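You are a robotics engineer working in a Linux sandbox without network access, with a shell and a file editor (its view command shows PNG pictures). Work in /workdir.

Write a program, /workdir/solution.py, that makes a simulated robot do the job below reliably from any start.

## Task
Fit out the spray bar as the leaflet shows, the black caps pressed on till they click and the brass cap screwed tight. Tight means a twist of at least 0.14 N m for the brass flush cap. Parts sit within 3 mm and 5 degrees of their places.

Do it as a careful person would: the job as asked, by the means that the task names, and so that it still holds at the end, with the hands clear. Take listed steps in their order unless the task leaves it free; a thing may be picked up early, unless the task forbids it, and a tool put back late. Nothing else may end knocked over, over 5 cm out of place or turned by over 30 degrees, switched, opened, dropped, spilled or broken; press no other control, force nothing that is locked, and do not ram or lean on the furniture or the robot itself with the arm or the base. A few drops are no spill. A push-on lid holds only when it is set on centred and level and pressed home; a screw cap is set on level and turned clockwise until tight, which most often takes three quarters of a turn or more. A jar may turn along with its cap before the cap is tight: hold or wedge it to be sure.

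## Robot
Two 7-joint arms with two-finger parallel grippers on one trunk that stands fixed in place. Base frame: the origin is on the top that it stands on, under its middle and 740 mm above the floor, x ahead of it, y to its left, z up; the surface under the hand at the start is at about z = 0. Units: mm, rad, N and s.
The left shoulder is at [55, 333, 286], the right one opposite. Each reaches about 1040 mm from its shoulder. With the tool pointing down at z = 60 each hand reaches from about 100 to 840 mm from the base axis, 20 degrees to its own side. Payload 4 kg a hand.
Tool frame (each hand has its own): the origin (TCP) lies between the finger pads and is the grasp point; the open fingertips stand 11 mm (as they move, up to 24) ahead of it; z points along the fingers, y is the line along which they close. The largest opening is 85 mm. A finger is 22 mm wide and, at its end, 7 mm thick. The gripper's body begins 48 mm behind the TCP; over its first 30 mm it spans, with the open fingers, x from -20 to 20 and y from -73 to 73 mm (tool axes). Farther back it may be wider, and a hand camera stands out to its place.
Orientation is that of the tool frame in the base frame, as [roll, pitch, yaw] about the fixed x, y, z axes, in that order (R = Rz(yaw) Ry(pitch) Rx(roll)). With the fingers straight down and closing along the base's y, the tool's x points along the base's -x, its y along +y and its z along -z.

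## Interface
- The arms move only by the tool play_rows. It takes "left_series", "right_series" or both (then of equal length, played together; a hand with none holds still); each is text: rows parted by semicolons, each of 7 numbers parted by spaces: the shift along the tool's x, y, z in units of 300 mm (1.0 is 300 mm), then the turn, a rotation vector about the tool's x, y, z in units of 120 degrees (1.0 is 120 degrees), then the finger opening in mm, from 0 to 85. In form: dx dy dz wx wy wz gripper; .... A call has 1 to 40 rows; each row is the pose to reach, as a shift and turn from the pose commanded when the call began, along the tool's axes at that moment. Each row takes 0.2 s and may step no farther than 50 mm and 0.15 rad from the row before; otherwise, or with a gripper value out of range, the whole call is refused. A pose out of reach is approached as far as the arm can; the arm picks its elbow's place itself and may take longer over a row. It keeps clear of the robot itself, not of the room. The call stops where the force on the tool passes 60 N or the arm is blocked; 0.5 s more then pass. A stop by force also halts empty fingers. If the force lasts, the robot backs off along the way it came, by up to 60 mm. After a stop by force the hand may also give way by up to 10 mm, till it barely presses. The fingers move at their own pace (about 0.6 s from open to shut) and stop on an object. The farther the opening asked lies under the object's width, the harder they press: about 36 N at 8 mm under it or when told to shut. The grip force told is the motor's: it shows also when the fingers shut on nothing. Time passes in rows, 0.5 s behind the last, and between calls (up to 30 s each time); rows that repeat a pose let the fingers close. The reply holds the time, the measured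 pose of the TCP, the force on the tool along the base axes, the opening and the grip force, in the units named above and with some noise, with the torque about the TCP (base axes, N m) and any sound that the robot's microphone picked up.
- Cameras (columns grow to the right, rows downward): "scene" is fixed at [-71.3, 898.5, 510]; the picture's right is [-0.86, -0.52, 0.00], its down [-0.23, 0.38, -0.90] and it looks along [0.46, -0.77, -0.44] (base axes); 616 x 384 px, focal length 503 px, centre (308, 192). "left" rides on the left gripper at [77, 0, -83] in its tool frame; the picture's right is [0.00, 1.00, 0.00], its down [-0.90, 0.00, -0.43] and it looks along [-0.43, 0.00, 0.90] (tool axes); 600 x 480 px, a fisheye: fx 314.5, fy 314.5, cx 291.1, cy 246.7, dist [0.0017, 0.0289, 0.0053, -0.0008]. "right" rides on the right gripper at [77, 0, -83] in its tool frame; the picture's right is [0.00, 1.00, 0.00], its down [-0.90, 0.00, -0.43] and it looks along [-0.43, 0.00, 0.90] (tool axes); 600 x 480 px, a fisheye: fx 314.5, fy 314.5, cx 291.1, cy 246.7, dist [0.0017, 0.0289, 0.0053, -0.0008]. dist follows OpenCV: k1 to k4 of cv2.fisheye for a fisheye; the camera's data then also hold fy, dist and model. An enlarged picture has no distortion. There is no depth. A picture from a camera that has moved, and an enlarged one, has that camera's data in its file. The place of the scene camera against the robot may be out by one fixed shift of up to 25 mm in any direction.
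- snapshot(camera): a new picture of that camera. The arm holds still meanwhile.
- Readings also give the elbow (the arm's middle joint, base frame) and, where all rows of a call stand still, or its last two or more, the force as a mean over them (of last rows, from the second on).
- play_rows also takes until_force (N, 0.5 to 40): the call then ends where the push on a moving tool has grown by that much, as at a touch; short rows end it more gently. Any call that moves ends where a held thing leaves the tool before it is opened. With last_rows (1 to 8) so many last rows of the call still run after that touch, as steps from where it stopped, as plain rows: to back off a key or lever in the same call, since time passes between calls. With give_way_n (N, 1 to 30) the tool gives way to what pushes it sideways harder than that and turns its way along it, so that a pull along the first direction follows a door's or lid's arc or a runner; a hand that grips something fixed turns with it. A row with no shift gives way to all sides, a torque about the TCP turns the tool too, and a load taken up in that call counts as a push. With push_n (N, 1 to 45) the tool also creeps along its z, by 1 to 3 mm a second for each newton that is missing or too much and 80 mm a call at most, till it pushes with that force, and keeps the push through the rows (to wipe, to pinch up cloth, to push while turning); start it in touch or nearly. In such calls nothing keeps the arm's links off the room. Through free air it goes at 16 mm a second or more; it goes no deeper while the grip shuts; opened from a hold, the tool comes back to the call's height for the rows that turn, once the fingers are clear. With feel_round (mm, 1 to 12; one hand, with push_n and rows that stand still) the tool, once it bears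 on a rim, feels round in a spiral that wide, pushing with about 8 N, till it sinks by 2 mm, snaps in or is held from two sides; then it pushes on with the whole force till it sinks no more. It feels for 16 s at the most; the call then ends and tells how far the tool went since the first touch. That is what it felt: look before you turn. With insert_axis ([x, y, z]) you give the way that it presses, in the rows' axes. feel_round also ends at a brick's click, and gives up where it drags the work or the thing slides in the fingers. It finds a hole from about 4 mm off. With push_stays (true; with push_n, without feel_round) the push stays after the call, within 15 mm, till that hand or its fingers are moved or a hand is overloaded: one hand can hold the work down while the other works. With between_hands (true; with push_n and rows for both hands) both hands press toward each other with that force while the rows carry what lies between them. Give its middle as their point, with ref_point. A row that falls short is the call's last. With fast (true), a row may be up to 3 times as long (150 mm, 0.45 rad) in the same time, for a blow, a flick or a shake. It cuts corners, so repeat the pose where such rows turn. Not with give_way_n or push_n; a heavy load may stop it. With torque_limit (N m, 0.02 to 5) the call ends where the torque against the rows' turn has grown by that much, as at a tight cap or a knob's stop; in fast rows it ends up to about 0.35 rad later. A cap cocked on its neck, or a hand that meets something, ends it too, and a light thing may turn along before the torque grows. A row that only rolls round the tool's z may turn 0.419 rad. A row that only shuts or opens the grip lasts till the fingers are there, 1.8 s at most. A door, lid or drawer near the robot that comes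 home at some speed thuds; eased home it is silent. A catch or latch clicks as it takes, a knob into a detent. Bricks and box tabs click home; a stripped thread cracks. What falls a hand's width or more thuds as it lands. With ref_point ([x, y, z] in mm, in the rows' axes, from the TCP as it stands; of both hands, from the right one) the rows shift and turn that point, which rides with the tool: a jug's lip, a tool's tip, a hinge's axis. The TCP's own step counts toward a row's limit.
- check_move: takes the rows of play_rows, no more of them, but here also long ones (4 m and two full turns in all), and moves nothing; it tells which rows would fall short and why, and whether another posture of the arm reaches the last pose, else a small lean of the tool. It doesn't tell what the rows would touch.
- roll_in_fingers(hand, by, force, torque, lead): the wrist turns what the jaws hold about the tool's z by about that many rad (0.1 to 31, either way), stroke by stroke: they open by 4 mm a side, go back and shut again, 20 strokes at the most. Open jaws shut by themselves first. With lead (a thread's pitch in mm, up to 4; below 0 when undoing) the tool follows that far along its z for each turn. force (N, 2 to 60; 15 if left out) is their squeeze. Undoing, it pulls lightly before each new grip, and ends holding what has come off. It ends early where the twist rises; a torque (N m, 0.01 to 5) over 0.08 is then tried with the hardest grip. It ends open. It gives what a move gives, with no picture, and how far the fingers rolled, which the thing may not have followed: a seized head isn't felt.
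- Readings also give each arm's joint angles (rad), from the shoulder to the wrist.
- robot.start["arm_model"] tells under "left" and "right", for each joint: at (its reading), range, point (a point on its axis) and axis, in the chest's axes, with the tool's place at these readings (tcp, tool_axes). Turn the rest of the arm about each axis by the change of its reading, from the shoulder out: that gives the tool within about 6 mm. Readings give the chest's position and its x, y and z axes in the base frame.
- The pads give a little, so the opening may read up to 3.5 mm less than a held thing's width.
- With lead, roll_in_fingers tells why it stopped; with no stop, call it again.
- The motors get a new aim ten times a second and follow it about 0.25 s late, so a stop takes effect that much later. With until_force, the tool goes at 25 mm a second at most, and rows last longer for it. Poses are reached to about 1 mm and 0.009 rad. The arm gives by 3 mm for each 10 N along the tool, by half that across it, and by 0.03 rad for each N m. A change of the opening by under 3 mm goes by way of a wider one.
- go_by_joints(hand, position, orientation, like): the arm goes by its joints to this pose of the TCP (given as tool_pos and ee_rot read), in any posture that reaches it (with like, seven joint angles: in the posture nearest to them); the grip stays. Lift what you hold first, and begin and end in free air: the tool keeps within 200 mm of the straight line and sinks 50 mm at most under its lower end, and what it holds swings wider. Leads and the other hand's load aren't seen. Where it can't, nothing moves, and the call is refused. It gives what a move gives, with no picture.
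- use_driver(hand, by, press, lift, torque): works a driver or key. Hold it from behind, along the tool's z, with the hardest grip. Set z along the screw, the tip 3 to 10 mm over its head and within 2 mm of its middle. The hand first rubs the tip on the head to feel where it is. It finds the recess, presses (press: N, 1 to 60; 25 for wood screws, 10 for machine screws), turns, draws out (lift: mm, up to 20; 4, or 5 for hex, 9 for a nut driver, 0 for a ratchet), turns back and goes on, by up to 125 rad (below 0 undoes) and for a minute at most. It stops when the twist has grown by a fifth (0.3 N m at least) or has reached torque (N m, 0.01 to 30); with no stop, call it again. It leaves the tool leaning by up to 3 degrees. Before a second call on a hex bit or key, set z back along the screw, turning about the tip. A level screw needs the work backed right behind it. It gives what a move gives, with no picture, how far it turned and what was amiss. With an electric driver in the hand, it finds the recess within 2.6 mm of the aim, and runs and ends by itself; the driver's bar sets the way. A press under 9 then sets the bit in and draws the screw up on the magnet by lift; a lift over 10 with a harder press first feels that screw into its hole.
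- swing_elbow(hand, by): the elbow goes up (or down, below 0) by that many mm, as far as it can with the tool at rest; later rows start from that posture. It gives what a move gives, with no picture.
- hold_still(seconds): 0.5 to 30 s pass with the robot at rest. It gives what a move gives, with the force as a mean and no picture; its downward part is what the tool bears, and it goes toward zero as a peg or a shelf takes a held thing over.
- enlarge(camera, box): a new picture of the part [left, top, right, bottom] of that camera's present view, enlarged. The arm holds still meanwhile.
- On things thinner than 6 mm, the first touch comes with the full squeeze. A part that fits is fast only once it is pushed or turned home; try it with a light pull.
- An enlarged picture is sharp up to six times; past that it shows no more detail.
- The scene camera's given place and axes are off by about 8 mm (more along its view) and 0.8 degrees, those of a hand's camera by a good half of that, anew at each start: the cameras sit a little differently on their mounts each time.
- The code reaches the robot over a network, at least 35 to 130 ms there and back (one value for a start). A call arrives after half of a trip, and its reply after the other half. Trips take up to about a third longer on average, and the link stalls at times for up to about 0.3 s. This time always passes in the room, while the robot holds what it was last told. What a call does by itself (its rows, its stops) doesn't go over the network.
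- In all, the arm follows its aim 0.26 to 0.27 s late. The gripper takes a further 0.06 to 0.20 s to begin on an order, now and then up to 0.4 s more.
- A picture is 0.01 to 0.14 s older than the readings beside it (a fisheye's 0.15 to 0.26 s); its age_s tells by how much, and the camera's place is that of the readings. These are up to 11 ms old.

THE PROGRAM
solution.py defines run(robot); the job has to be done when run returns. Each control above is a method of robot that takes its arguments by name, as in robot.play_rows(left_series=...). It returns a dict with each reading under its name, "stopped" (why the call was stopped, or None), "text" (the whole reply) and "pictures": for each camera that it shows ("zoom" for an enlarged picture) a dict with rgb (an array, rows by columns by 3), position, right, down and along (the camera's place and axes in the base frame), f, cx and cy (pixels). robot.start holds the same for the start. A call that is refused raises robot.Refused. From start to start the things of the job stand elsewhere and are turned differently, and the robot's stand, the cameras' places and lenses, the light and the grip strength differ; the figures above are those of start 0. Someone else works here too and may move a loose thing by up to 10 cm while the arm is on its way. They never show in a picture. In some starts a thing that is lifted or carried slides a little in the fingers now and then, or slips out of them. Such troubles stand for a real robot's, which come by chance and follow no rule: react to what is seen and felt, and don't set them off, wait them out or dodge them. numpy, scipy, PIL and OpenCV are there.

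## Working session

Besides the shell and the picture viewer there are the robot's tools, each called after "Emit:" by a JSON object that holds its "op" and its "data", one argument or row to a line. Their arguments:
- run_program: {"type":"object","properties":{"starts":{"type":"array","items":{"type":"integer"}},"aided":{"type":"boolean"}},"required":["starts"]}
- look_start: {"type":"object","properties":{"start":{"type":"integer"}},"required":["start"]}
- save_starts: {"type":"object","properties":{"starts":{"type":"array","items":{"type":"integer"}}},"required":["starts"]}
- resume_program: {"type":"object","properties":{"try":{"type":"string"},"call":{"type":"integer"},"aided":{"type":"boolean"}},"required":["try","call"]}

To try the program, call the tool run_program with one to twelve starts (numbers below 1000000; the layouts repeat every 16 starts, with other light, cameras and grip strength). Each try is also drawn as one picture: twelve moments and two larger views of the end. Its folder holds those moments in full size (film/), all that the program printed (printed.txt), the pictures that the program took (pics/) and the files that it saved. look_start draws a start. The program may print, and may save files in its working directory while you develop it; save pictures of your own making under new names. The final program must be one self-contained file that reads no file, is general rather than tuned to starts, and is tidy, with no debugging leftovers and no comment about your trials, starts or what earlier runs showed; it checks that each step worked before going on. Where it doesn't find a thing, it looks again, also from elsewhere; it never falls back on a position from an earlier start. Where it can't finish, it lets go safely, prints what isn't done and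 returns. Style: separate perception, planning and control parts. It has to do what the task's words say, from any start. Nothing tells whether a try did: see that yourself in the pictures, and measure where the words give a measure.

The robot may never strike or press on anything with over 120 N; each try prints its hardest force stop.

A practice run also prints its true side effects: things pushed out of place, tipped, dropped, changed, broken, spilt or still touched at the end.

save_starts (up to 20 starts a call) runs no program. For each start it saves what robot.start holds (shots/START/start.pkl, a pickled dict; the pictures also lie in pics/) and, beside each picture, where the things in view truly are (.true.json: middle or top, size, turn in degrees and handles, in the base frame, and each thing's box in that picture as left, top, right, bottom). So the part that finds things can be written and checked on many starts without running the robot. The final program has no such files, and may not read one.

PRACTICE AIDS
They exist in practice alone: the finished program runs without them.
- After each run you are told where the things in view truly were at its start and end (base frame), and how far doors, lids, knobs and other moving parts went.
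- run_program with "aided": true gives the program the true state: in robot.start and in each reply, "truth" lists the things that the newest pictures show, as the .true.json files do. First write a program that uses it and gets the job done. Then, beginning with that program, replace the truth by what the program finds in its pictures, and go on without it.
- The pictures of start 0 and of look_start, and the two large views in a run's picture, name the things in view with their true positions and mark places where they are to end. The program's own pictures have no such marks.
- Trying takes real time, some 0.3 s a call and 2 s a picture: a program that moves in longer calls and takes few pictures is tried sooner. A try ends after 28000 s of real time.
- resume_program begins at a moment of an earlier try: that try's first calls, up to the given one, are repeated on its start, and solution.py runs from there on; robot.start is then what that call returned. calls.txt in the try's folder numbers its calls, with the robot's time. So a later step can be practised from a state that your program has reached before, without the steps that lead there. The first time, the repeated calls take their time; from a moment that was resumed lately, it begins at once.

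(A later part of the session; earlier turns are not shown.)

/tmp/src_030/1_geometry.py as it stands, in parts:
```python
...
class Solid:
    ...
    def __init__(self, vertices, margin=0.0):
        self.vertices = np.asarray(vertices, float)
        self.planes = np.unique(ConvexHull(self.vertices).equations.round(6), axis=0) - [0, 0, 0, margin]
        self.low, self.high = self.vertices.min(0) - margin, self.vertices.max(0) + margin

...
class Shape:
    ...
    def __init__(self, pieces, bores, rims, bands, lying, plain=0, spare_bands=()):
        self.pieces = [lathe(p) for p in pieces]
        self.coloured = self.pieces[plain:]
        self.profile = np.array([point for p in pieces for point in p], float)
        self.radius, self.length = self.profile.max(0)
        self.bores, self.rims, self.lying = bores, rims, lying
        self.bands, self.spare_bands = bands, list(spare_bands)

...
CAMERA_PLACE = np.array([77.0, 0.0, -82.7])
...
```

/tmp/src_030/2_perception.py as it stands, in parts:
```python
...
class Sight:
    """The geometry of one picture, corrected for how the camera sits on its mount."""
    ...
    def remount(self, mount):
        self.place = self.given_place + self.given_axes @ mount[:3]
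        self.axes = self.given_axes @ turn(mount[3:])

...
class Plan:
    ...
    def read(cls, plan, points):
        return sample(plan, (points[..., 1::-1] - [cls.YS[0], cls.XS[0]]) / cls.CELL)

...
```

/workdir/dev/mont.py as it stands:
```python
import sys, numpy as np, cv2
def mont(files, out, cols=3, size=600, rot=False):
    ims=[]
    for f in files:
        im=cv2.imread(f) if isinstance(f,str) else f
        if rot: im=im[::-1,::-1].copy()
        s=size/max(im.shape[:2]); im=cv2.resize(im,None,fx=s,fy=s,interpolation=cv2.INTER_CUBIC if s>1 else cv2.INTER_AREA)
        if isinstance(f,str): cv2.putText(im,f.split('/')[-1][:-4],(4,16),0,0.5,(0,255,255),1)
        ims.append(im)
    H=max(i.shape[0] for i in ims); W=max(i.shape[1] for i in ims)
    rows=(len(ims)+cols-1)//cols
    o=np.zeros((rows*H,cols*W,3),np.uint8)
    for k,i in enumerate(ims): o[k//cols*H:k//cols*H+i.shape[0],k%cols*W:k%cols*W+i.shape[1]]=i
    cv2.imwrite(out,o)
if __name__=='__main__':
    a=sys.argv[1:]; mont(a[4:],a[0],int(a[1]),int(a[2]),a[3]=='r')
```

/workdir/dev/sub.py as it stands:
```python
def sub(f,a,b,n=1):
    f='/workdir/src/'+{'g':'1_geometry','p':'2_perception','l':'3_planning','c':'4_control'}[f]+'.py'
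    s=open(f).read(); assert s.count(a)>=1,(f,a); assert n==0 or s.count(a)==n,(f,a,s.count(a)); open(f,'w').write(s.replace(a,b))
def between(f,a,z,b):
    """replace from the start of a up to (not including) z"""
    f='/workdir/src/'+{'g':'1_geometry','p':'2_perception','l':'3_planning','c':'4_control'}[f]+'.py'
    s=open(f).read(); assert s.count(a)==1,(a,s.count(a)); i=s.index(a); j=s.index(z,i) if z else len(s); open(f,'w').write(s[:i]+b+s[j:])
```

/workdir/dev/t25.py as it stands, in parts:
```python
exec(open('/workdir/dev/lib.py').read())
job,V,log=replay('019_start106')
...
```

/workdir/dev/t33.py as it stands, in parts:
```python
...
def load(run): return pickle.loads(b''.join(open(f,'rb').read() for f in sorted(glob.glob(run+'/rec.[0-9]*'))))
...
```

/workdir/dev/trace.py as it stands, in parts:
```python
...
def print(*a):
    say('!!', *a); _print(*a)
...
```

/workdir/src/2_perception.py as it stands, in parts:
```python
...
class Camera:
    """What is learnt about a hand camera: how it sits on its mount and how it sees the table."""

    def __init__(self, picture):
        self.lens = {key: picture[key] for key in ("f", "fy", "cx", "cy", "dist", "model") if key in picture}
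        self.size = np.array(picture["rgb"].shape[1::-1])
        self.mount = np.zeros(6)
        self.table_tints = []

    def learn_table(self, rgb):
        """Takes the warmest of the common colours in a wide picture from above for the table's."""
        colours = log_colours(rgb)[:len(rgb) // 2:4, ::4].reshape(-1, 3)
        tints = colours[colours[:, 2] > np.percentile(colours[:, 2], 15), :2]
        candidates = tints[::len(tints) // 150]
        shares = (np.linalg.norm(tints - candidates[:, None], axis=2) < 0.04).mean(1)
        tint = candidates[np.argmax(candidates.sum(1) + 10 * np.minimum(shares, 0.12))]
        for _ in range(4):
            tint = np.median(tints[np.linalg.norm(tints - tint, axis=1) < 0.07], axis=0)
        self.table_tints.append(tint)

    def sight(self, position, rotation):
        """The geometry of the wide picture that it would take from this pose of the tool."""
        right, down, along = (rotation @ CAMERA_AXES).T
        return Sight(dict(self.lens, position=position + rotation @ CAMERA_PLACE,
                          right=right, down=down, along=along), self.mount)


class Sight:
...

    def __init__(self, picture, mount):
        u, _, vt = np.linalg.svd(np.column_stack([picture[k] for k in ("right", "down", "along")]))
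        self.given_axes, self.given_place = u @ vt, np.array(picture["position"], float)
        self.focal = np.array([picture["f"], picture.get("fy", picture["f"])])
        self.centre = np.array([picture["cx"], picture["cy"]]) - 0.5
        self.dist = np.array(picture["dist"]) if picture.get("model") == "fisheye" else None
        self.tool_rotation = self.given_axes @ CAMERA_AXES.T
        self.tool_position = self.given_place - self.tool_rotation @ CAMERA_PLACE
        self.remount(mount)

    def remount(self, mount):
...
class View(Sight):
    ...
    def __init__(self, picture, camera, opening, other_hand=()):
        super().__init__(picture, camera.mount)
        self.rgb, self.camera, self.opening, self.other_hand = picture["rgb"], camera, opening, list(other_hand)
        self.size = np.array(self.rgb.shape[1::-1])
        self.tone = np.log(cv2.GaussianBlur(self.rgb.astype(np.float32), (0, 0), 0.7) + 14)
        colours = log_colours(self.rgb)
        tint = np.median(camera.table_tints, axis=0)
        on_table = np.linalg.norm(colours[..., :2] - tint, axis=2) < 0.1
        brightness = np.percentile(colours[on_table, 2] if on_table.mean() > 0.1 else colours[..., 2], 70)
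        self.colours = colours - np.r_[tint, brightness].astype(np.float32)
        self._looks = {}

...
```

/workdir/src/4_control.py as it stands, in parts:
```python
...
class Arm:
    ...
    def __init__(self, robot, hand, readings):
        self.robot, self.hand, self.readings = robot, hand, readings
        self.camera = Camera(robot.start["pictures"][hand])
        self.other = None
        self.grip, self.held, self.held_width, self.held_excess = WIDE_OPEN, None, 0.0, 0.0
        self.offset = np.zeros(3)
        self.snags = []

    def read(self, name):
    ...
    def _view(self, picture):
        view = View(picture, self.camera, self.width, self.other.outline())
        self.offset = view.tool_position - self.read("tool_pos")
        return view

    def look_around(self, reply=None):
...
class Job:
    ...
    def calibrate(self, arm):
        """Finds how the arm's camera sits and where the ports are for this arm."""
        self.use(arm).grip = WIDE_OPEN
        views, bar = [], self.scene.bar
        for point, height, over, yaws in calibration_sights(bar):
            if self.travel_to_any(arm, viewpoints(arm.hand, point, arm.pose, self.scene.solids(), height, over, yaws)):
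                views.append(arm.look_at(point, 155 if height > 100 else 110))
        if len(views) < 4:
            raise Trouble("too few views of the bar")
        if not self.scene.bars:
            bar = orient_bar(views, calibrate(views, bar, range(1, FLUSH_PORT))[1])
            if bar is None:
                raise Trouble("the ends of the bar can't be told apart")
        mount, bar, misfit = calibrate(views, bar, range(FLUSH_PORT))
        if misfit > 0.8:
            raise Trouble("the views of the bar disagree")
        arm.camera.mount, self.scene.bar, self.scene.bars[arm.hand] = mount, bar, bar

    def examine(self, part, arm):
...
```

```bash
cd /workdir
sed -n 130,470p src/2_perception.py
```

```text
    @cached_property
    def fingers(self):
        return self.hand_cover().astype(np.float32)

    @cached_property
    def slope(self):
        grey = self.tone[..., :2].mean(2)
        return np.dstack([cv2.Sobel(grey, -1, 1, 0), cv2.Sobel(grey, -1, 0, 1)])

    def edge_scores(self, pixels, across, shifts):
        """How well points with these normals lie on edges, for each shift in the picture."""
        return np.sqrt(np.abs((sample(self.slope, pixels + shifts[:, None]) * across).sum(2))).mean(1)

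    def looks(self, kind):
        if kind not in self._looks:
            self._looks[kind] = LOOKS[kind](*cv2.split(self.colours))
        return self._looks[kind]

    def within(self, pixels, margin=0):
        return np.all((pixels >= margin) & (pixels <= self.size - 1 - margin), axis=-1)

    def cover(self, bodies, grow=0):
        """The pixels that convex bodies, given by their corners, take up."""
        mask = np.zeros(self.rgb.shape[:2], np.uint8)
        for body in bodies:
            if self.dist is None:
                parts = [body]
            else:
                # Straight edges bend in a fisheye, so the body is drawn as many small cells.
                parts = [body] if np.ptp(body, axis=0).max() < 70 else split_body(body)
            for points in parts:
                if ((points - self.place) @ self.axes[:, 2]).max() > 0:
                    pixels = np.clip(self.project(points), -3000, 3000)
                    cv2.fillConvexPoly(mask, cv2.convexHull(pixels.round().astype(np.int32)), 1)
        return cv2.dilate(mask, disc(grow)) > 0

    def hand_cover(self, grow=0):
        blocks = finger_blocks(self.opening) + [PALM]
        return self.cover([b @ self.tool_rotation.T + self.tool_position for b in blocks], grow)

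    def open_pixels(self, bodies=(), grow=3):
        """The pixels that show neither the hands, nor the lens's dark corners, nor these bodies."""
        rows, columns = np.indices(self.rgb.shape[:2])
        lit = np.hypot(columns - self.centre[0], rows - self.centre[1]) < 1.1 * self.focal[0]
        return lit & ~self.hand_cover(12) & ~self.cover(self.other_hand + list(bodies), grow)


def disc(radius):
    size = 2 * int(round(radius)) + 1
    return cv2.getStructuringElement(cv2.MORPH_ELLIPSE, (size, size))


def split_body(vertices, pieces=6):
    """Small triangles that make up the surface of a convex body."""
    steps = [(i, j) for i in range(pieces) for j in range(pieces - i)]
    cells = np.array([[(i, j), (i + 1, j), (i, j + 1)] for i, j in steps]
                     + [[(i + 1, j + 1), (i + 1, j), (i, j + 1)] for i, j in steps if i + j < pieces - 1]) / pieces
    return [a + cell @ [b - a, c - a] for a, b, c in vertices[ConvexHull(vertices).simplices] for cell in cells]


# ---- The bar, the racks and the leaflet, found in plan views ----

class Plan:
    """A grid over the table on to which pictures are laid."""

    CELL = 4.0
    XS, YS = np.arange(-160, 900, CELL), np.arange(-800, 800, CELL)

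    @classmethod
    def lay(cls, view, image, z):
        x, y = np.meshgrid(cls.XS, cls.YS, indexing="ij")
        return sample(image.astype(np.float32), view.project(np.dstack([x, y, np.full(x.shape, z)])))

    @classmethod
    def standing_out(cls, views, z, look=None):
        """-1 where any view shows the table in a cell; else up to +1 where one shows the look, or anything."""
        thing, table = 0, 0
        for view in views:
            seen = view.open_pixels()
            thing = np.maximum(thing, cls.lay(view, seen * (view.looks(look) if look else 1), z))
            table = np.maximum(table, cls.lay(view, seen * view.looks("table"), z))
        return thing * (1 - table) - table

    @classmethod
    def read(cls, plan, points):
        return sample(plan, (points[..., 1::-1] - [cls.YS[0], cls.XS[0]]) / cls.CELL)

    @classmethod
    def best_match(cls, plan, patches, bearings):
        """The pose (x, y, bearing) at which a pattern fits the plan best, and its score up to 1.

        The pattern is made of rectangles (x0, x1, y0, y1, weight) in the thing's own axes.
        """
        points, weights = [], []
        for x0, x1, y0, y1, weight in patches:
            grid = corners(*(np.linspace(a, b, int(abs(b - a) / 3) + 2) for a, b in ((x0, x1), (y0, y1))), (0,))
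            points.append(grid)
            weights.append(np.full(len(grid), weight / len(grid)))
        points, weights = np.vstack(points), np.concatenate(weights)
        weights /= np.abs(weights).sum()
        half = int(np.linalg.norm(points, axis=1).max() / cls.CELL) + 1
        best, start = -np.inf, None
        for bearing in bearings:
            kernel = np.zeros((2 * half + 1, 2 * half + 1), np.float32)
            cells = np.round(points @ about_z(bearing).T / cls.CELL).astype(int) + half
            np.add.at(kernel, (cells[:, 0], cells[:, 1]), weights)
            _, score, _, (j, i) = cv2.minMaxLoc(cv2.filter2D(plan, -1, kernel, borderType=cv2.BORDER_CONSTANT))
            if score > best:
                best, start = score, np.array([cls.XS[i], cls.YS[j], bearing])

        def score_at(pose):
            return cls.read(plan, points @ about_z(pose[2]).T + pose * [1, 1, 0]) @ weights

        for step in (2.0, 1.0, 1.0, 0.5):
            start = max((start + d * step * [1, 1, 0.008] for d in corners(*[(-1, 0, 1)] * 3)), key=score_at)
        return start, score_at(start)


HALF_TURN = np.radians(np.arange(0, 180, 3))


def find_bar(views):
    """The bar from its row of six brass ports, or None. Its two ends are not told apart yet."""
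    patches = []
    for x in (np.arange(6) - 2.5) * Bar.PITCH:
        patches += [(x - 9, x + 9, -9, 9, 1.0), (x - 9, x + 9, 22, 26, -0.25), (x - 9, x + 9, -26, -22, -0.25)]
    patches += [(x - 4, x + 4, -9, 9, -0.5) for x in (np.arange(5) - 2) * Bar.PITCH]
    found = []
    for view in views:
        brass = cv2.morphologyEx(view.looks("brass cap"), cv2.MORPH_CLOSE, disc(5))
        plan = Plan.lay(view, (2 * brass - 1) * view.open_pixels(), 56)
        found.append(Plan.best_match(plan, patches, HALF_TURN))
    (x, y, bearing), score = max(found, key=lambda f: f[1])
    if score < 0.6:
        return None

    # The brass inlet can pass for a port, so the feet decide where the row begins.
    plan = Plan.standing_out(views, 4)
    toes = corners(np.r_[-90:-69:4, 70:91:4], np.r_[-36:-25:5, 26:37:5], (0,))
    bars = [Bar(*(level(bearing)[:2] * shift * Bar.PITCH + [x, y]), bearing) for shift in (0, -1, 1)]
    return max(bars, key=lambda bar: Plan.read(plan, bar.place(toes)).mean())


def find_leaflet(views):
    """The pose of the leaflet's front edge, or None."""
    half = LEAFLET_WIDTH / 2
    patches = [(-half + 2, half - 2, 2, 14, 1.5), (-half + 20, half - 20, 14, 110, 1.0), (-half, half, -14, -2, -1.5)]
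    for side in (-1, 1):
        patches += [(side * (half + x0), side * (half + x1), y0, y1, weight) for x0, x1, y0, y1, weight in
                    ((-14, -2, 2, 20, 0.6), (2, 14, 0, 20, -0.6), (40, 80, 5, 40, -0.4))]
    pose, score = Plan.best_match(Plan.standing_out(views, 2), patches, np.radians(np.arange(-180, 1, 2)))
    return pose if score > 0.58 else None


def find_far_edge(views, leaflet):
    """The pose of the table's edge behind the leaflet; that of the leaflet's back if it is not seen."""
    plan = Plan.standing_out(views, 0)
    strip = corners(np.r_[-900:-220:6, 226:901:6], (3, 7, 12), (0,))

    def contrast(pose):
        beyond, before = (Plan.read(plan, strip * [1, side, 0] @ about_z(pose[2]).T + pose * [1, 1, 0])
                          for side in (1, -1))
        return np.mean(np.clip(beyond, 0, 1) * np.clip(-before, 0, 1) - np.clip(-beyond, 0, 1))

    def behind(depth, skew):
        return leaflet + depth * level(leaflet[2] + np.pi / 2) + [0, 0, skew]

    poses = (behind(depth, skew) for depth in range(180, 330, 3) for skew in np.arange(-0.2, 0.2, 0.008))
    best = max(poses, key=contrast)
    return best if contrast(best) > 0.04 else behind(LEAFLET_DEPTH, 0)


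def find_table(views, far_edge):
    """The table top as a solid: the rectangle of its colour that lies before the far edge."""
    plan = Plan.standing_out(views, 0)
    along, depth = np.arange(-1400, 1401, Plan.CELL), np.arange(0, -1000, -Plan.CELL)

    def place(points):
        return points @ about_z(far_edge[2]).T + far_edge * [1, 1, 0]

    def first_gap(lines):
        """How many of the lines pass before one that shows hardly any table."""
        table, other = (lines < -0.5).sum(1), (lines > 0.5).sum(1)
        return np.argmax(np.r_[(other > 15) & (table < 0.1 * other), True][30:]) + 29

    cells = Plan.read(plan, place(corners(along, depth, (0,)))).reshape(len(along), len(depth))
    middle = len(along) // 2
    ends = along[middle - first_gap(cells[middle::-1, :150])], along[middle + first_gap(cells[middle:, :150])]
    near = depth[first_gap(cells[(along > ends[0]) & (along < ends[1])].T)]
    return Solid(place(corners(ends, (near, 0), (-100, 200))))


def find_racks(views, others):
    """The poses of the white racks, apart from the other solids."""
    x, y, height = RACK_LENGTH / 2, RACK_WIDTH / 2, np.mean(RACK_HEIGHTS)
    patches = [(-x + 2, x - 2, -y + 2, y - 2, 2.0), (-x, x, y + 2, y + 10, -1.0), (-x, x, -y - 10, -y - 2, -1.0),
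               (x + 2, x + 10, -y, y, -0.3), (-x - 10, -x - 2, -y, y, -0.3)]
    plan = Plan.standing_out(views, height, "white")
    cells = corners(Plan.XS, Plan.YS, (height - 1,))
    racks, taken = [], list(others)
    for _ in range(3):
        for solid in taken:
            plan[solid.distance(cells).reshape(plan.shape) < 3] = 0
        pose, score = Plan.best_match(plan, patches, HALF_TURN)
        if score < 0.55:
            break
        racks.append(pose)
        taken = [rack_solid(*pose)]
    return racks


def has_moved(view, surface, hidden_by):
    """Whether the table shows at points that lay on a white thing."""
    pixels = view.project(surface)
    seen = sample(view.open_pixels(hidden_by).astype(np.float32), pixels) > 0.99
    seen &= unit(surface - view.place)[:, 2] < -0.55
    return seen.sum() >= 8 and sample(view.looks("table"), pixels[seen]).mean() > 0.3


# ---- Calibrating a hand camera on the bar's ports ----

def port_scores(view, centre, shifts):
    """How well the rims of a port at the centre, shifted in the picture, lie on edges."""
    total = 0
    for rim in Bar.PORT_RIMS:
        pixels = view.project(lathe([rim], 48) + centre)
        across = unit((np.roll(pixels, 1, 0) - np.roll(pixels, -1, 0))[:, ::-1] * [1, -1])
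        total = total + view.edge_scores(pixels, across, shifts)
    return total


def shift_grid(reach, step):
    steps = np.arange(-reach, reach + 1e-6, step)
    return corners(steps, steps, (0,))[:, :2]


def ports_in_view(view, bar, ports):
    outlines = {k: view.project(lathe([(11, 0)], 12) + bar.port(k)) for k in ports}
    return [k for k, pixels in outlines.items()
            if view.within(pixels, 4).all() and sample(view.fingers, pixels).max() == 0]


def measure_ports(view, bar, ports, reach):
    """{port: (pixel of its middle, strength of its rims)} for the ports in view."""
    ports = ports_in_view(view, bar, ports)
    if not ports:
        return {}
    scale = view.scale(bar.port(ports[len(ports) // 2]))
    shifts = shift_grid(reach * scale, 0.4 * scale)
    scores = {k: port_scores(view, bar.port(k), shifts) for k in ports}
    side = int(round(np.sqrt(len(shifts))))
    together = sum(cv2.dilate(s.reshape(side, side), disc(reach)).ravel() for s in scores.values())
    near = np.linalg.norm(shifts - shifts[together.argmax()], axis=1) < max(0.7 * reach, 2.5) * scale
    found = {}
    for k in ports:
        fine = shifts[near][scores[k][near].argmax()] + shift_grid(0.4 * scale, 0.05 * scale)
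        strengths = port_scores(view, bar.port(k), fine)
        found[k] = (view.project(bar.port(k)) + fine[strengths.argmax()], strengths.max())
    return found


def port_likeness(view, bar, port):
    """How dark a port's bore is and how plain its rims are; the flush port has neither."""
    middle = sample(view.tone[..., 1], view.project(lathe([(1, -3), (3, -3)], 12) + bar.port(port)))
    ring = sample(view.tone[..., 1], view.project(lathe([(8.7, 0)], 24) + bar.port(port)))
    scale = view.scale(bar.port(port))
    return np.median(ring) - np.median(middle) + port_scores(view, bar.port(port), shift_grid(scale, scale / 4)).max()


def orient_bar(views, bar):
    """The bar with its inlet and its flush port told apart in calibrated views, or None if they don't show it."""
    first, last = ([port_likeness(view, bar, port) for view in views if ports_in_view(view, bar, [port])]
                   for port in (0, FLUSH_PORT))
    if not first or not last or abs(np.mean(first) - np.mean(last)) < 0.7:
        return None
    return Bar(*bar.origin[:2], bar.bearing + np.pi * (np.mean(last) > np.mean(first)))


def calibrate(views, bar, ports):
    """The camera's mount, the bar as this arm finds it, and the usual misfit in mm."""
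    spread = np.array([4, 4, 10, 0.01, 0.01, 0.01])
    guess = np.r_[np.zeros(6), bar.origin[:2], bar.bearing]

    def misfits(x, marks):
        for view in views:
            view.remount(x[:6])
        centres = [Bar(*x[6:]).port(k) for k in range(6)]
        errors = [(v.project(centres[k]) - pixel) / v.scale(centres[k]) for v, k, pixel in marks]
        return np.r_[np.ravel(errors), 0.2 * x[:6] / spread]

    misfit = np.inf
    for reach, tolerance in ((16, 1.5), (8, 0.8), (4, 0.4), (1.6, 0.25)):
        misfits(guess, [])
        marks = [(view, k, pixel) for view in views
                 for k, (pixel, _) in measure_ports(view, Bar(*guess[6:]), ports, reach).items()]
        if len({id(mark[0]) for mark in marks}) < 3:
            return np.zeros(6), bar, np.inf
        fit = least_squares(misfits, guess, args=(marks,), loss="soft_l1", f_scale=tolerance, x_scale="jac")
        guess, misfit = fit.x, np.percentile(np.abs(fit.fun[:-6]), 80)
    return guess[:6], Bar(*guess[6:]), misfit


# ---- Spotting parts in wide pictures ----

def blobs(mask):
    count, labels, stats, centres = cv2.connectedComponentsWithStats(mask.astype(np.uint8))
    return [(labels == i, centres[i], stats[i, cv2.CC_STAT_AREA]) for i in range(1, count)
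            if stats[i, cv2.CC_STAT_AREA] >= 12]


def spot_parts(view, usable):
    """Parts among the pixels usable for their kind, each taken to stand upright on the table."""
    found = []

    def note(kind, pixel, height):
        spot = view.on_plane(pixel, height)
        if unit(spot - view.place)[2] < -0.45:
            found.append(Part(kind, spot * [1, 1, 0]))

    for kind in ("strainer", "red tip", "blue tip", "brass cap"):
        whole = cv2.morphologyEx(view.looks(kind), cv2.MORPH_CLOSE, disc(1)) > 0.5
        for blob, pixel, area in blobs(whole & usable[kind]):
            area = area / view.scale(view.on_plane(pixel, 15)) ** 2
            if not 90 < area < 1400:
                continue
            if kind == "brass cap" and np.percentile(view.colours[blob, 1], 75) > YELLOW_BEYOND_BRASS:
                note("yellow tip", pixel, 12)
            else:
                note(kind, pixel, 23 if kind == "strainer" else 12)

    # A black cap is the core of a dark patch that, with its hole filled, is as thick as a cap and no larger.
    dark = (view.looks("black cap") > 0.6) & usable["black cap"]
    dark = binary_fill_holes(cv2.morphologyEx(dark.astype(np.uint8), cv2.MORPH_CLOSE, disc(2)))
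    dark &= ~((view.looks("blue tip") > 0.9) & (view.colours[..., 2] > -1.6))
    depth = cv2.distanceTransform(dark.astype(np.uint8), cv2.DIST_L2, 5)
    rows, columns = np.nonzero(depth > 2)
    reach = np.linalg.norm(view.on_plane(np.c_[columns, rows].astype(float), 13) - view.place, axis=1)
    thickness = np.zeros(depth.shape, np.float32)
    thickness[rows, columns] = depth[rows, columns] * reach / view.focal[0]
    for blob, _, area in blobs(cv2.dilate((thickness > 8.5).astype(np.uint8), disc(2))):
```

```bash
cd /workdir; sed -n 470,900p src/2_perception.py
```

```text
    for blob, _, area in blobs(cv2.dilate((thickness > 8.5).astype(np.uint8), disc(2))):
        core = np.argwhere(blob & (thickness > 0.85 * thickness[blob].max()))[:, ::-1].mean(0)
        if thickness[blob].max() < 23 and area / view.scale(view.on_plane(core, 13)) ** 2 < 1500:
            note("black cap", core, 13)
    return found


def has_table_around(view, part, usable):
    pixels = view.project(lathe([(34, 0), (44, 0)], 16) + part.foot)
    seen = sample(usable.astype(np.float32), pixels) > 0.99
    return seen.sum() < 8 or sample(view.looks("table"), pixels[seen]).mean() > 0.5


# ---- Fitting a part's shape to close pictures ----

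Fit = namedtuple("Fit", "part quality")
Edges = namedtuple("Edges", "local pixels across on_outline")
PLAIN_FIT = 0.5


def part_edges(view, part, count):
    """Points on a part's outline and rims that the view can see, with their normals."""
    shape = part.shape
    hulls = []
    for piece in shape.pieces:
        pixels = view.project(part.place(piece))
        order = cv2.convexHull(pixels.astype(np.float32), returnPoints=False)[:, 0]
        sides = np.roll(pixels[order], -1, 0) - pixels[order]
        hulls.append((piece[order], pixels[order], np.linalg.norm(sides, axis=1), unit(sides[:, ::-1] * [1, -1])))
    spacing = max(hull[2].sum() for hull in hulls) / count
    local, across, on_outline = [], [], []
    for index, (points, _, lengths, normals) in enumerate(hulls):
        ends = np.r_[0, np.cumsum(lengths)]
        along = np.arange(spacing / 2, ends[-1], spacing)
        k = np.searchsorted(ends, along) - 1
        share = ((along - ends[k]) / lengths[k])[:, None]
        marks = points[k] * (1 - share) + np.roll(points, -1, 0)[k] * share
        pixels = view.project(part.place(marks))
        free = np.ones(len(marks), bool)
        for _, vertices, _, outward in hulls[:index] + hulls[index + 1:]:
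            free &= (pixels @ outward.T - (vertices * outward).sum(1)).max(1) > 0
        local.append(marks[free])
        across.append(normals[k][free])
        on_outline.append(np.full(free.sum(), index >= len(hulls) - len(shape.coloured)))

    eye = (view.place - part.foot) @ frame_along(part.axis)
    for radius, height in shape.rims:
        marks = lathe([(radius, height)], max(12, int(0.6 * count * radius / shape.radius)))
        pixels = view.project(part.place(marks))
        path = marks[:, None] + unit(eye - marks)[:, None] * np.arange(0.8, 36, 0.8)[:, None]
        inner = np.min([(pixels @ outward.T - (vertices * outward).sum(1)).max(1)
                        for _, vertices, _, outward in hulls], axis=0) < -0.7 * view.scale(part.middle)
        free = inner & ~shape.contains(path).any(1)
        local.append(marks[free])
        across.append(unit((np.roll(pixels, 1, 0) - np.roll(pixels, -1, 0))[:, ::-1] * [1, -1])[free])
        on_outline.append(np.zeros(free.sum(), bool))

    local, across, on_outline = np.vstack(local), np.vstack(across), np.concatenate(on_outline)
    points = part.place(local)
    pixels = view.project(points)
    between_pads = np.abs(view.in_tool(points)[:, 1]) < view.opening / 2 - 1
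    near_tool = np.linalg.norm(view.in_tool(part.middle)[:2]) < 40 and view.in_tool(part.middle)[2] < 45
    seen = view.within(pixels, 4) & ((sample(view.fingers, pixels) == 0) | (between_pads & near_tool))
    return Edges(local[seen], pixels[seen], across[seen], on_outline[seen])


def seek_edges(view, kind, edges, reach):
    """For each edge point, how many pixels out along its normal the picture's edge lies, and its strength."""
    pad = 4
    steps = np.arange(-np.ceil(2 * reach) - pad, np.ceil(2 * reach) + pad + 1) / 2
    line = edges.pixels[:, None] + steps[:, None] * edges.across[:, None]
    line = np.clip(line, 0, view.size - 1)
    tone, looks = sample(view.tone, line), sample(view.looks(kind), line)
    contrast = np.linalg.norm(tone[:, pad + 2:-pad + 2] - tone[:, pad - 2:-pad - 2], axis=2)
    fading = np.clip(looks[:, :-2 * pad] - looks[:, 2 * pad:], 0, 1) * edges.on_outline[:, None]
    steps = steps[pad:-pad]
    score = np.sqrt(contrast) * (0.4 + fading) * (1 - 0.25 * (steps / steps[-1]) ** 2)
    row, best = np.arange(len(score)), score[:, 1:-1].argmax(1) + 1
    before, peak, after = (score[row, best + i] for i in (-1, 0, 1))
    fraction = np.clip(0.5 * (before - after) / np.minimum(before - 2 * peak + after, -1e-6), -1, 1)
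    strength = ramp(contrast[row, best], 0.03, 0.15) * (peak >= np.maximum(before, after))
    return steps[best] + fraction / 2, strength


def nudged(part, change):
    """The part shifted by change[:3] and tilted about its middle by change[3:]."""
    axis = unit(frame_along(part.axis) @ np.r_[change[3:], 1])
    return Part(part.kind, part.middle + change[:3] - axis * part.shape.length / 2, axis)


def refine(views, part, prior, reaches=(2.5, 1.6, 1.0, 0.7, 0.6)):
    """Draws a part's edges on to those of the pictures. prior(part) gives what is known
    beforehand, as deviations in units of their spread."""
    for reach in reaches:
        marks = []
        for view in views:
            edges, scale = part_edges(view, part, 70), view.scale(part.middle)
            if len(edges.local):
                offsets, strength = seek_edges(view, part.kind, edges, max(reach * scale, 1.5))
                noise = np.hypot(0.5, 2.0 / scale) * max(1, reach)
                marks.append((view, edges, edges.pixels + offsets[:, None] * edges.across, strength, scale, noise))
        if not marks:
            return part
        start, basis = part, frame_along(part.axis)

        def misfits(change):
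            moved = nudged(start, change)
            spin = np.cross(start.axis, moved.axis)
            axes = turn(spin) @ basis
            return np.concatenate([((v.project(e.local @ axes.T + moved.foot) - target) * e.across).sum(1) / scale
                                   for v, e, target, _, scale, _ in marks] + [prior(moved)])

        change = np.zeros(5)
        base = misfits(change)
        slopes = np.column_stack([(misfits(d) - base) / d.sum() for d in np.diag([0.1] * 3 + [0.005] * 2)])
        noise = np.concatenate([np.full(len(m[3]), m[5]) for m in marks])
        strength = np.concatenate([m[3] for m in marks])
        for _ in range(4):
            errors, weights = (base + slopes @ change)[:len(noise)], np.ones(len(base))
            weights[:len(noise)] = np.sqrt(strength / (1 + (errors / (0.4 * noise)) ** 2)) / noise
            change = -np.linalg.lstsq(slopes * weights[:, None], base * weights, rcond=None)[0]
        part = nudged(start, change)
    return part


def fit_quality(view, part):
    """From 0 to 1: how well the part's edges and its colour agree with the picture."""
    edges, scale = part_edges(view, part, 70), view.scale(part.middle)
    if len(edges.local) < 20:
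        return 0.0
    offsets, strength = seek_edges(view, part.kind, edges, max(1.0 * scale, 2.5))
    on_edge = np.mean(strength * ramp(np.abs(offsets), max(0.7 * scale, 1.6), max(0.3 * scale, 0.8)))
    body = view.cover([part.place(piece) for piece in part.shape.coloured]) & (view.fingers == 0)
    coloured = view.looks(part.kind)[body].mean() if body.any() else 0.0
    return float(on_edge * ramp(coloured, 0.15, 0.6))


def slide_on_to_colour(view, part, reach):
    """The pixel shift that lays the part best on its colour, and how well it lies there."""
    scale = view.scale(part.middle)
    half = 2 * int(part.shape.length + reach)
    grid = np.dstack(np.meshgrid(*[np.arange(-half, half + 1)] * 2))
    centre = view.project(part.middle)
    picture = sample((view.looks(part.kind) - 0.5) * (view.fingers == 0), centre + grid * scale / 2)
    size = 4 * int(part.shape.length) + 1
    body = np.zeros((size, size), np.uint8)
    for piece in part.shape.coloured:
        pixels = (view.project(part.place(piece)) - centre) * 2 / scale + size // 2
        cv2.fillConvexPoly(body, cv2.convexHull(pixels.round().astype(np.int32)), 1)
    pattern = (1.6 * body - 0.6 * cv2.dilate(body, disc(5))).astype(np.float32)
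    scores = cv2.matchTemplate(picture.astype(np.float32), pattern, cv2.TM_CCORR)
    _, best, _, at = cv2.minMaxLoc(scores)
    return (np.array(at) - (len(scores) - 1) / 2) * scale / 2, 2 * best / np.abs(pattern).sum()


def slide_on_to_edges(view, part, reach):
    """The pixel shift that lays the part's outline and rims best on edges, and how well they lie there."""
    edges, scale = part_edges(view, part, 40), view.scale(part.middle)
    if len(edges.pixels) < 10:
        return np.zeros(2), 0.0
    shifts = shift_grid(reach * scale, 0.6 * scale)
    scores = view.edge_scores(edges.pixels, edges.across, shifts)
    return shifts[scores.argmax()], scores.max()


def resting_prior(start, height_spread, tilt_spread):
    """A part keeps the height and the slope of the resting pose that it started from."""
    def prior(part):
        if abs(start.axis[2]) > 0.9:
            tilt = (part.axis - start.axis)[:2]
        else:
            tilt = (part.axis - start.axis)[2:] / 3
        return np.r_[(part.middle - start.middle) / [30, 30, height_spread], tilt / tilt_spread]
    return prior


def fit_resting_part(view, kind, spot, floor=0.0, reach=14):
    """The best fit of a part that rests near the spot at about the floor's height."""
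    poses = [part.moved(np.eye(3), UP * floor) for part in resting_poses(kind, spot, np.arange(16) * np.pi / 8)]
    fits = []
    for slide, lying_starts in ((slide_on_to_colour, 6), (slide_on_to_edges, 3)):
        starts = []
        for part in poses:
            shift, score = slide(view, part, reach)
            moved = view.on_plane(view.project(part.middle) + shift, part.middle[2]) - part.middle
            starts.append((score, part.moved(np.eye(3), moved)))
        best = max(score for score, _ in starts)
        for score, start in starts[:2] + sorted(starts[2:], key=lambda s: -s[0])[:lying_starts]:
            if score > best - 0.25:
                part = refine([view], start, resting_prior(start, 3.0, 0.01))
                fits.append(Fit(part, fit_quality(view, part)))
    return likeliest(fits)


def likeliest(fits):
    """The best of the fits; parts mostly stand upright."""
    return max(fits, key=lambda fit: fit.quality + 0.06 * (fit.part.axis[2] > 0.9))


def fit_held_part(view, expected):
    """The fit of a part between the pads, which may have slid or swung from where it is expected."""
    tool = view.tool_rotation

    def prior(part):
        shift, tilt = (part.middle - expected.middle) @ tool, (part.axis - expected.axis) @ tool
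        return np.r_[shift[[0, 2]] / 2.5, view.in_tool(part.middle)[1] / 0.5, tilt[1] / 0.01, tilt[[0, 2]] / 0.1]

    starts = []
    for swing in np.radians([0, -8, 8, -17, 17, -28, 28, -40, 40]):
        axis = turn(tool[:, 1] * swing) @ expected.axis
        part = Part(expected.kind, expected.middle - axis * expected.shape.length / 2, axis)
        shift, score = slide_on_to_colour(view, part, 10)
        ray = view.rays(view.project(part.middle) + shift)
        across = ray * ((part.middle - view.place) @ ray) + view.place - part.middle
        starts.append((score, part.moved(np.eye(3), tool[:, [0, 2]] @ (across @ tool)[[0, 2]])))
    fits = []
    for start in [expected] + [part for _, part in sorted(starts, key=lambda s: -s[0])[:3]]:
        part = refine([view], start, prior, (1.5, 1.2, 1.0, 0.7, 0.6, 0.5))
        fits.append(Fit(part, fit_quality(view, part)))
    best = max(fits, key=lambda fit: fit.quality)
    return fits[0] if fits[0].quality > best.quality - 0.03 else best


def two_view_fit(views, part, floors):
    """The part as all the views place it; it is set on a floor if it plainly rests there."""
    def loose(other):
        return np.r_[(other.middle - part.middle) / 10, (other.axis - part.axis) / 0.15]

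    free = refine(views, part, loose) if len(views) > 1 else part
    if min(fit_quality(view, free) for view in views) < PLAIN_FIT - 0.15:
        free = part
    rests = [rest.moved(np.eye(3), UP * floor) for floor in floors
             for rest in resting_poses(part.kind, free.middle, [bearing_of(free.axis)])
             if rest.axis @ free.axis > np.cos(0.12)]
    rest = min(rests, key=lambda rest: abs(rest.middle[2] - free.middle[2]), default=None)
    first, last = (unit(free.middle - view.place) for view in (views[0], views[-1]))
    doubt = 3.5 if first @ last < np.cos(0.2) else 9.0
    if rest is None or (abs(free.middle[2] - rest.middle[2]) > doubt and free.lowest() > 0):
        return free
    on_ray = views[-1].on_plane(views[-1].project(free.middle), rest.middle[2])
    rest = rest.moved(np.eye(3), on_ray - rest.middle)
    return refine(views[-1:], rest, resting_prior(rest, 0.03, 0.001), (2.0, 1.0, 0.6))


def locate(views, kinds, spot, floors):
    """The fit of the part near the spot: found in the last view, made exact with all of them."""
    best = likeliest([fit_resting_part(views[-1], kind, spot, floor) for kind in kinds for floor in floors])
    return Fit(two_view_fit(views, best.part, floors), best.quality)


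def sight_held_part(view, expected):
    """The part between the pads as it appears, and the ray to it; None if it can't be made out."""
    fit = fit_held_part(view, expected)
    if fit.quality < PLAIN_FIT - 0.1:
        return None, None
    axis = expected.axis if fit.part.axis @ expected.axis > np.cos(0.06) else fit.part.axis
    middle = fit.part.middle
    return Part(expected.kind, middle - axis * expected.shape.length / 2, axis), unit(middle - view.place)


def gauge_held_part(view, expected):
    """A part that has been gripped but not lifted, so that its height is known, and by how much
    the picture overstates its distance."""
    part, ray = sight_held_part(view, expected)
    if part is None:
        return expected, 0.0
    excess = float(np.clip((part.middle - expected.middle)[2] / ray[2], -3.5, 3.5))
    return part.moved(np.eye(3), -excess * ray), excess


def follow_held_part(view, expected, excess):
    """Where the part between the pads now is, or None if it can't be made out.

    The picture tells its distance poorly, so that is kept unless the part has plainly slid.
    """
    part, ray = sight_held_part(view, expected)
    if part is None:
        return None
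    shift = part.middle - expected.middle
    along = shift @ ray
    has_slid = np.linalg.norm(shift - along * ray) > 0.7 or abs(along - excess) > 2.5
    return part.moved(np.eye(3), -(excess if has_slid else along) * ray)


def fit_on_port(view, expected):
    """The fit of a part that should stand on a port: its place is known better than its height."""
    def prior(part):
        return np.r_[(part.foot - expected.foot) / [0.15, 0.15, 4.0], part.axis[:2] / 0.02]

    parts = [refine([view], expected.moved(np.eye(3), UP * lift), prior) for lift in (0, 4, 9)]
    return max((Fit(part, fit_quality(view, part)) for part in parts), key=lambda fit: fit.quality)


def is_seated(fit, highest):
    """Whether the part shows on its port, upright and low enough. Black on grey makes the faintest edges."""
    plain = fit.quality > PLAIN_FIT - 0.15 * (fit.part.shape is QUICK_CAP)
    return plain and fit.part.foot[2] < highest + 2.2 and fit.part.axis[2] > np.cos(0.08)


# ---- What is known about the table ----

def lookalikes(kind):
    """The kinds that a wide picture may mistake for each other."""
    golden = ("yellow tip", "brass cap")
    return golden if kind in golden else (kind,)


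def apart(a, b):
    return np.linalg.norm((a.middle - b.middle)[:2])


class Scene:
    """The bar, the things around it, the loose parts and the parts that have been fitted.

    `bars` holds the bar as each hand finds it; the two differ a little.
    """

    def __init__(self):
        self.bar, self.leaflet, self.table = None, None, None
        self.bars = {}
        self.wall, self.racks = [], []
        self.loose = {}
        self.false_alarms = []
        self.fitted = [[] for _ in range(6)]

    def furniture(self):
        solids = [rack_solid(*pose) for pose in self.racks] + ROBOT_SOLIDS
        if self.leaflet is not None:
            solids.append(leaflet_solid(*self.leaflet))
        return solids

    def solids(self, but_part=None, but_port=None):
        solids = self.furniture() + self.wall + [part.solid for part in self.loose if part is not but_part]
        if self.bar is not None:
            solids += [self.bar.body, self.bar.inlet] + self.bar.feet
            for k in range(6):
                if k != but_port:
                    solids += [self.bar.ports[k]] + [part.solid for part in self.fitted[k]]
        return solids

    def floors(self, part):
        """The heights of the surfaces on which a part that was seen about there may rest."""
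        tops = [(rack_solid(*pose), z) for pose in self.racks for z in RACK_HEIGHTS]
        tops += [(solid, solid.high[2]) for solid in [self.bar.body] + self.bar.feet]
        tops += [(solid, z) for solid in self.bar.ports for z in (SEATS[part.shape].rest, SEATS[part.shape].entry)]
        x, y = part.middle[:2]
        return [0.0] + [z for solid, z in tops if solid.distance(np.array([[x, y, solid.low[2] + 3]]))[0] < 3]

    def port_under(self, part):
        """The port on which the part has been set, or None."""
        seated = part.axis[2] > np.cos(0.08) and part.foot[2] < SEATS[part.shape].rest + 3
        return next((k for k in range(6) if seated and np.linalg.norm((self.bar.port(k) - part.foot)[:2]) < 4), None)

    def find_tall_things(self, views):
        leaflet = find_leaflet(views)
        if leaflet is not None:
            far_edge = find_far_edge(views, leaflet)
            self.leaflet, self.wall, self.table = leaflet, [wall_solid(*far_edge)], find_table(views, far_edge)

    def survey(self, views):
        """Finds the leaflet, the wall, the racks and the parts anew."""
        for view in views:
            view.remount(view.camera.mount)
        self.find_tall_things(views)
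        self.racks = []
        self.racks = find_racks(views, self.furniture() + [self.bar.body])
        self.false_alarms = []
        for view in views:
            self.update_parts(view)

    def furniture_has_moved(self, view):
        hidden_by = [solid.vertices for solid in ROBOT_SOLIDS]
        spine = corners(np.linspace(-108, 108, 12), (-4, 4), (min(RACK_HEIGHTS),))
        surfaces = [spine @ about_z(a).T + [x, y, 0] for x, y, a in self.racks]
        if self.leaflet is not None:
            x, y, a = self.leaflet
            surfaces.append(corners(np.linspace(-195, 195, 14), (12,), (20,)) @ about_z(a).T + [x, y, 0])
        return any(has_moved(view, surface, hidden_by) for surface in surfaces)

    def usable_pixels(self, view):
        """For each kind, the pixels in which nothing known could be mistaken for it."""
        hiding = ROBOT_SOLIDS + [part.solid for stack in self.fitted for part in stack]
        if self.leaflet is not None:
            hiding = hiding + [leaflet_solid(*self.leaflet)]
        usable = dict.fromkeys(SHAPES, view.open_pixels([solid.vertices for solid in hiding], 4))
        brass = view.cover([solid.vertices for solid in self.bar.ports + [self.bar.inlet]], 3)
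        dark = view.cover([solid.vertices for solid in self.bar.feet + [self.bar.tube]], 1)
        for kind, mask in (("brass cap", brass), ("yellow tip", brass), ("black cap", dark)):
            usable[kind] = usable[kind] & ~mask
        return usable

    def is_plausible(self, part):
        on_table = self.table is None or self.table.distance(part.middle[None])[0] < -40
        return on_table and not any(apart(part, alarm) < 15 and alarm.kind == part.kind for alarm in self.false_alarms)

    def update_parts(self, view):
        """Merges what a wide picture shows into the loose parts, each kept with its likely error."""
        def error(part):
            ray = part.middle - view.place
            return 0.01 * np.linalg.norm(ray) / unit(ray)[2] ** 2

        usable = self.usable_pixels(view)
        blocked = view.cover([self.bar.body.vertices] + [rack_solid(*pose).vertices for pose in self.racks])
        spotted = [part for part in spot_parts(view, usable)
                   if self.is_plausible(part) and has_table_around(view, part, usable["black cap"] & ~blocked)]
        for known, known_error in list(self.loose.items()):
            twins = [part for part in spotted if part.kind in lookalikes(known.kind)
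                     and apart(part, known) < 14 + error(known) + known_error]
            if twins:
                twin = min(twins, key=lambda part: apart(part, known))
                spotted.remove(twin)
                if error(twin) < 1.2 * known_error or apart(twin, known) > 4 + 2 * error(twin):
                    self.replace(known, twin, error(twin))
            elif error(known) < 8:
                pixels = view.project(known.solid.vertices)
                if sample((usable[known.kind] & ~blocked).astype(np.float32), pixels).min() > 0.99:
                    del self.loose[known]
        self.loose.update({part: error(part) for part in spotted})

    def replace(self, old, new, error):
        self.loose.pop(old, None)
        self.loose[new] = error

    def dismiss(self, part):
        self.loose.pop(part, None)
        self.false_alarms.append(part)
```

```bash
cd /workdir; cat > /tmp/e1.py <<'EOF'
import sys; sys.path.insert(0,'/workdir/dev')
from sub import *
sub('p','''    """What is learnt about a hand camera: how it sits on its mount and how it sees the table."""
''','''    """What is learnt about a hand camera: its stated place on the tool, how it really sits there
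    and how it sees the table."""
''')
sub('p','''        self.mount = np.zeros(6)
        self.table_tints = []
''','''        self.place, self.mount = CAMERA_PLACE, np.zeros(6)
        self.table_tints = []

    def learn_place(self, stations):
        """Finds its stated place from pairs of the tool's rotation and the way from the tool's
        reading to the camera. All these readings may be off by one level shift."""
        system = np.vstack([np.c_[rotation, np.eye(3)[:, :2]] for rotation, _ in stations])
        self.place = np.linalg.lstsq(system, np.concatenate([way for _, way in stations]), rcond=None)[0][:3]
''')
sub('p','''        return Sight(dict(self.lens, position=position + rotation @ CAMERA_PLACE,
                          right=right, down=down, along=along), self.mount)
''','''        return Sight(dict(self.lens, position=position + rotation @ self.place,
                          right=right, down=down, along=along), self)
''')
sub('p','''    def __init__(self, picture, mount):
''','''    def __init__(self, picture, camera):
''')
sub('p','''        self.tool_position = self.given_place - self.tool_rotation @ CAMERA_PLACE
        self.remount(mount)
''','''        self.tool_position = self.given_place - self.tool_rotation @ camera.place
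        self.remount(camera.mount)
''')
sub('p','''        super().__init__(picture, camera.mount)
''','''        super().__init__(picture, camera)
''')
sub('c','''        self.offset = np.zeros(3)
        self.snags = []
''','''        self.offset, self.stations = np.zeros(3), []
        self.snags = []
''')
sub('c','''        self.offset = view.tool_position - self.read("tool_pos")
''','''        self.offset = view.tool_position - self.read("tool_pos")
        self.stations.append((view.tool_rotation, view.given_place - self.read("tool_pos")))
''')
sub('c','''        arm.camera.mount, self.scene.bar, self.scene.bars[arm.hand] = mount, bar, bar
''','''        arm.camera.learn_place(arm.stations)
        arm.camera.mount, self.scene.bar, self.scene.bars[arm.hand] = mount, bar, bar
''')
EOF
python3 /tmp/e1.py; grep -n "CAMERA_PLACE\|Sight(" src/*.py; cat dev/x_resume.py
python3 - <<'EOF'
import pickle, numpy as np
np.set_printoptions(precision=2, suppress=True)
ALL=pickle.load(open('/tmp/offs.pkl','rb')); E=[]
for run,out in ALL.items():
    for h in out:
        def fit(o):
            A=np.vstack([np.c_[k[0],np.eye(3)[:,:2]] for k in o]); return np.linalg.lstsq(A,np.concatenate([k[1] for k in o]),rcond=None)[0][:3]
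        E.append(fit(out[h][:9])-fit(out[h]))
E=np.array(E); print(E.std(0), np.abs(E).max(0))
EOF
```

```text
src/1_geometry.py:248:CAMERA_PLACE = np.array([77.0, 0.0, -82.7])
src/2_perception.py:47:        self.place, self.mount = CAMERA_PLACE, np.zeros(6)
src/2_perception.py:70:        return Sight(dict(self.lens, position=position + rotation @ self.place,
src/3_planning.py:424:        line_of_sight = np.linspace(grasp.held.middle, CAMERA_PLACE, 16)[4:]

PREP = lambda job: None
def _resume(self):
    import base64
    st = pickle.loads(base64.b64decode(STATE)); sc = self.scene
    for h, a in self.arms.items():
        a.camera.mount, a.camera.table_tints = st['mounts'][h], st['tints'][h]
        a.camera.lens, a.camera.size = st['lens'][h]; a.grip, a.offset = st['grips'][h], st['offsets'][h]
        sc.bars[h] = sc.bar = Bar(*st['bars'][h])
    self.active = self.arms[st['active']]
    for k, v in st['readings'].items(): self.active.readings.setdefault(k, v)
    sc.leaflet, sc.table, sc.wall, sc.racks = st['leaflet'], Solid(st['table']), [Solid(w) for w in st['wall']], st['racks']
    sc.loose = {Part(k, f, a): e for k, f, a, e in st['loose']}
    sc.loose = {p: e for p, e in sc.loose.items() if sc.is_plausible(p)}
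    sc.fitted = [[sc.bar.seated(k, i) for k in s] for i, s in enumerate(st['fitted'])]
    self.surveys = 1
    PREP(self)
    for step in STEPS[FIRST:min(LAST+1, 3)]: self.do_step(step)
    if LAST >= 3: self.persist(self.fit_flush_cap)
Job.run = _resume
_cam = Arm.__init__
def _arm(self, robot, hand, readings):
    robot.start.setdefault('pictures', {})
    if robot.start['pictures'] is None: robot.start['pictures'] = {}
    robot.start['pictures'].setdefault(hand, dict(rgb=np.zeros((480, 600, 3))))
    _cam(self, robot, hand, readings)
Arm.__init__ = _arm
[0.06 0.06 0.06] [0.13 0.16 0.18]
```

```bash
cd /workdir; python3 - <<'EOF'
import cv2, sys
sys.path.insert(0,'dev')
from mont import mont
P='runs/030_start1002/pics/'
a=cv2.imread(P+'190_left.png')[20:170,400:550]; b=cv2.imread(P+'193_left.png')[20:170,380:530]; c=cv2.imread(P+'197_left.png')[220:370,450:600]
d=cv2.imread('runs/030_start1002/film/11_411s.png'); print(d.shape); h,w=d.shape[:2]; d=d[int(h*.62):int(h*.92),int(w*.55):int(w*.55)+int(h*.3)]
mont([a,b,c,d],'view/m1.png',4,400)
EOF
cat dev/x_guard.py; sed -n 1,60p dev/x_103.py; python3 -c "
import pickle;s=pickle.load(open('shots/10/start.pkl','rb'));print(s['arm_model']['left']['joints'][0] if 'joints' in s['arm_model']['left'] else s['arm_model']['left'])"
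```

```text
(400, 640, 3)

def _guard(self):
    self.persist(self.get_ready)
    for hand, az in (('right', 75), ('left', 75), ('left', 35)):
        arm = self.use(self.arms[hand]); out = level(np.radians(az))
        for flip, lean in ((0, -12), (0, -25), (0, -38), (1, 45), (1, 60)):
            yaw, lean_r = np.radians(az + 180 + 180 * flip), np.radians(lean)
            arm.grip = 36
            def at(r, z=2.0):
                p = Pose(np.zeros(3), yaw, lean_r)
                pts = corners((-11, 11), (0,), (fingertip(30),)) @ p.rotation.T
                return Pose(out * (r - (pts @ out).min()) + UP * (z - pts[:, 2].min()), yaw, lean_r)
            gap = [round(clearance(hand, at(r), tool_skin(36), MAST, 40), 1) for r in (50, 60)]
            way = self.find_way(arm, at(85, 30))
            if way is None: print(hand, az, lean, 'no way', round(slack(hand, at(50)), 2)); continue
            try:
                arm.move(way); arm.move(line(arm.pose, at(85)), until_force=5)
                chk = [r for r in range(40, 84, 2) if arm.reaches(line(arm.pose, at(r), 10))]
                rep = arm.play(line(arm.pose, at(44), 3), until_force=4)
                pts = corners((-11, 11), (0,), (fingertip(30),)) @ arm.pose.rotation.T + arm.pose.position
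                print(hand, az, lean, 'model gap at 50/60', gap, 'check min r', chk[:1], 'got r %.1f' % (pts @ out).min(), 'model gap %.1f' % clearance(hand, arm.pose, tool_skin(36), MAST, 40),
                      (rep['stopped'] or '')[:60], [v[-70:] for k, v in rep.items() if 'out of reach' in k])
                arm.play(line(arm.pose, at(85, 30), 15))
            except Trouble as t: print(hand, az, lean, t)
Job.run = _guard

def PREP(job):
    sc = job.scene
    sc.fitted[1].append(sc.bar.seated('blue tip', 1))
    for p in list(sc.loose):
        if p.kind == 'blue tip' and p.foot[1] > 0: del sc.loose[p]
    job.active = job.arms['left']; job.arms['left'].grip = 24
    sc.update_parts(job.active.look_around())
    while len(job.open_ports(STEPS[1])) > 3 and job.searches < 2:
        try: job.fit_next({0: 'red tip', 4: 'red tip'})
        except Trouble as t: job.recover(t)
STEPS_ = STEPS
FIRST, LAST = 3, 0
{'at': [0.10838, 0.35011, 0.75014, 1.49016, -0.23963, 1.39574, -2.48832], 'range': [[-3.05433, 3.05433], [-2.19911, 2.19911], [-3.05433, 3.05433], [0.03491, 2.53073], [-3.05433, 3.05433], [-2.04204, 2.04204], [-3.05433, 3.05433]], 'point': [[60.0, 330.0, -128.3], [60.6, 335.3, 0.0], [133.0, 333.9, 197.7], [208.3, 321.0, 393.8], [374.8, 440.7, 356.0], [457.7, 503.9, 337.5], [457.8, 503.8, 170.0]], 'axis': [[0.0, 0.0, -1.0], [0.1081, 0.9941, 0.0], [0.3409, -0.0371, 0.9394], [-0.5576, 0.7965, 0.2338], [0.7819, 0.5985, -0.1743], [-0.6078, 0.7941, 0.0], [-0.0001, 0.0, -1.0]], 'slides': [False, False, False, False, False, False, False], 'tcp': [457.8, 503.8, 28.0], 'tool_axes': [[-1.0, 0.0, 0.0001], [0.0, 1.0, 0.0], [-0.0001, 0.0, -1.0]]}
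```

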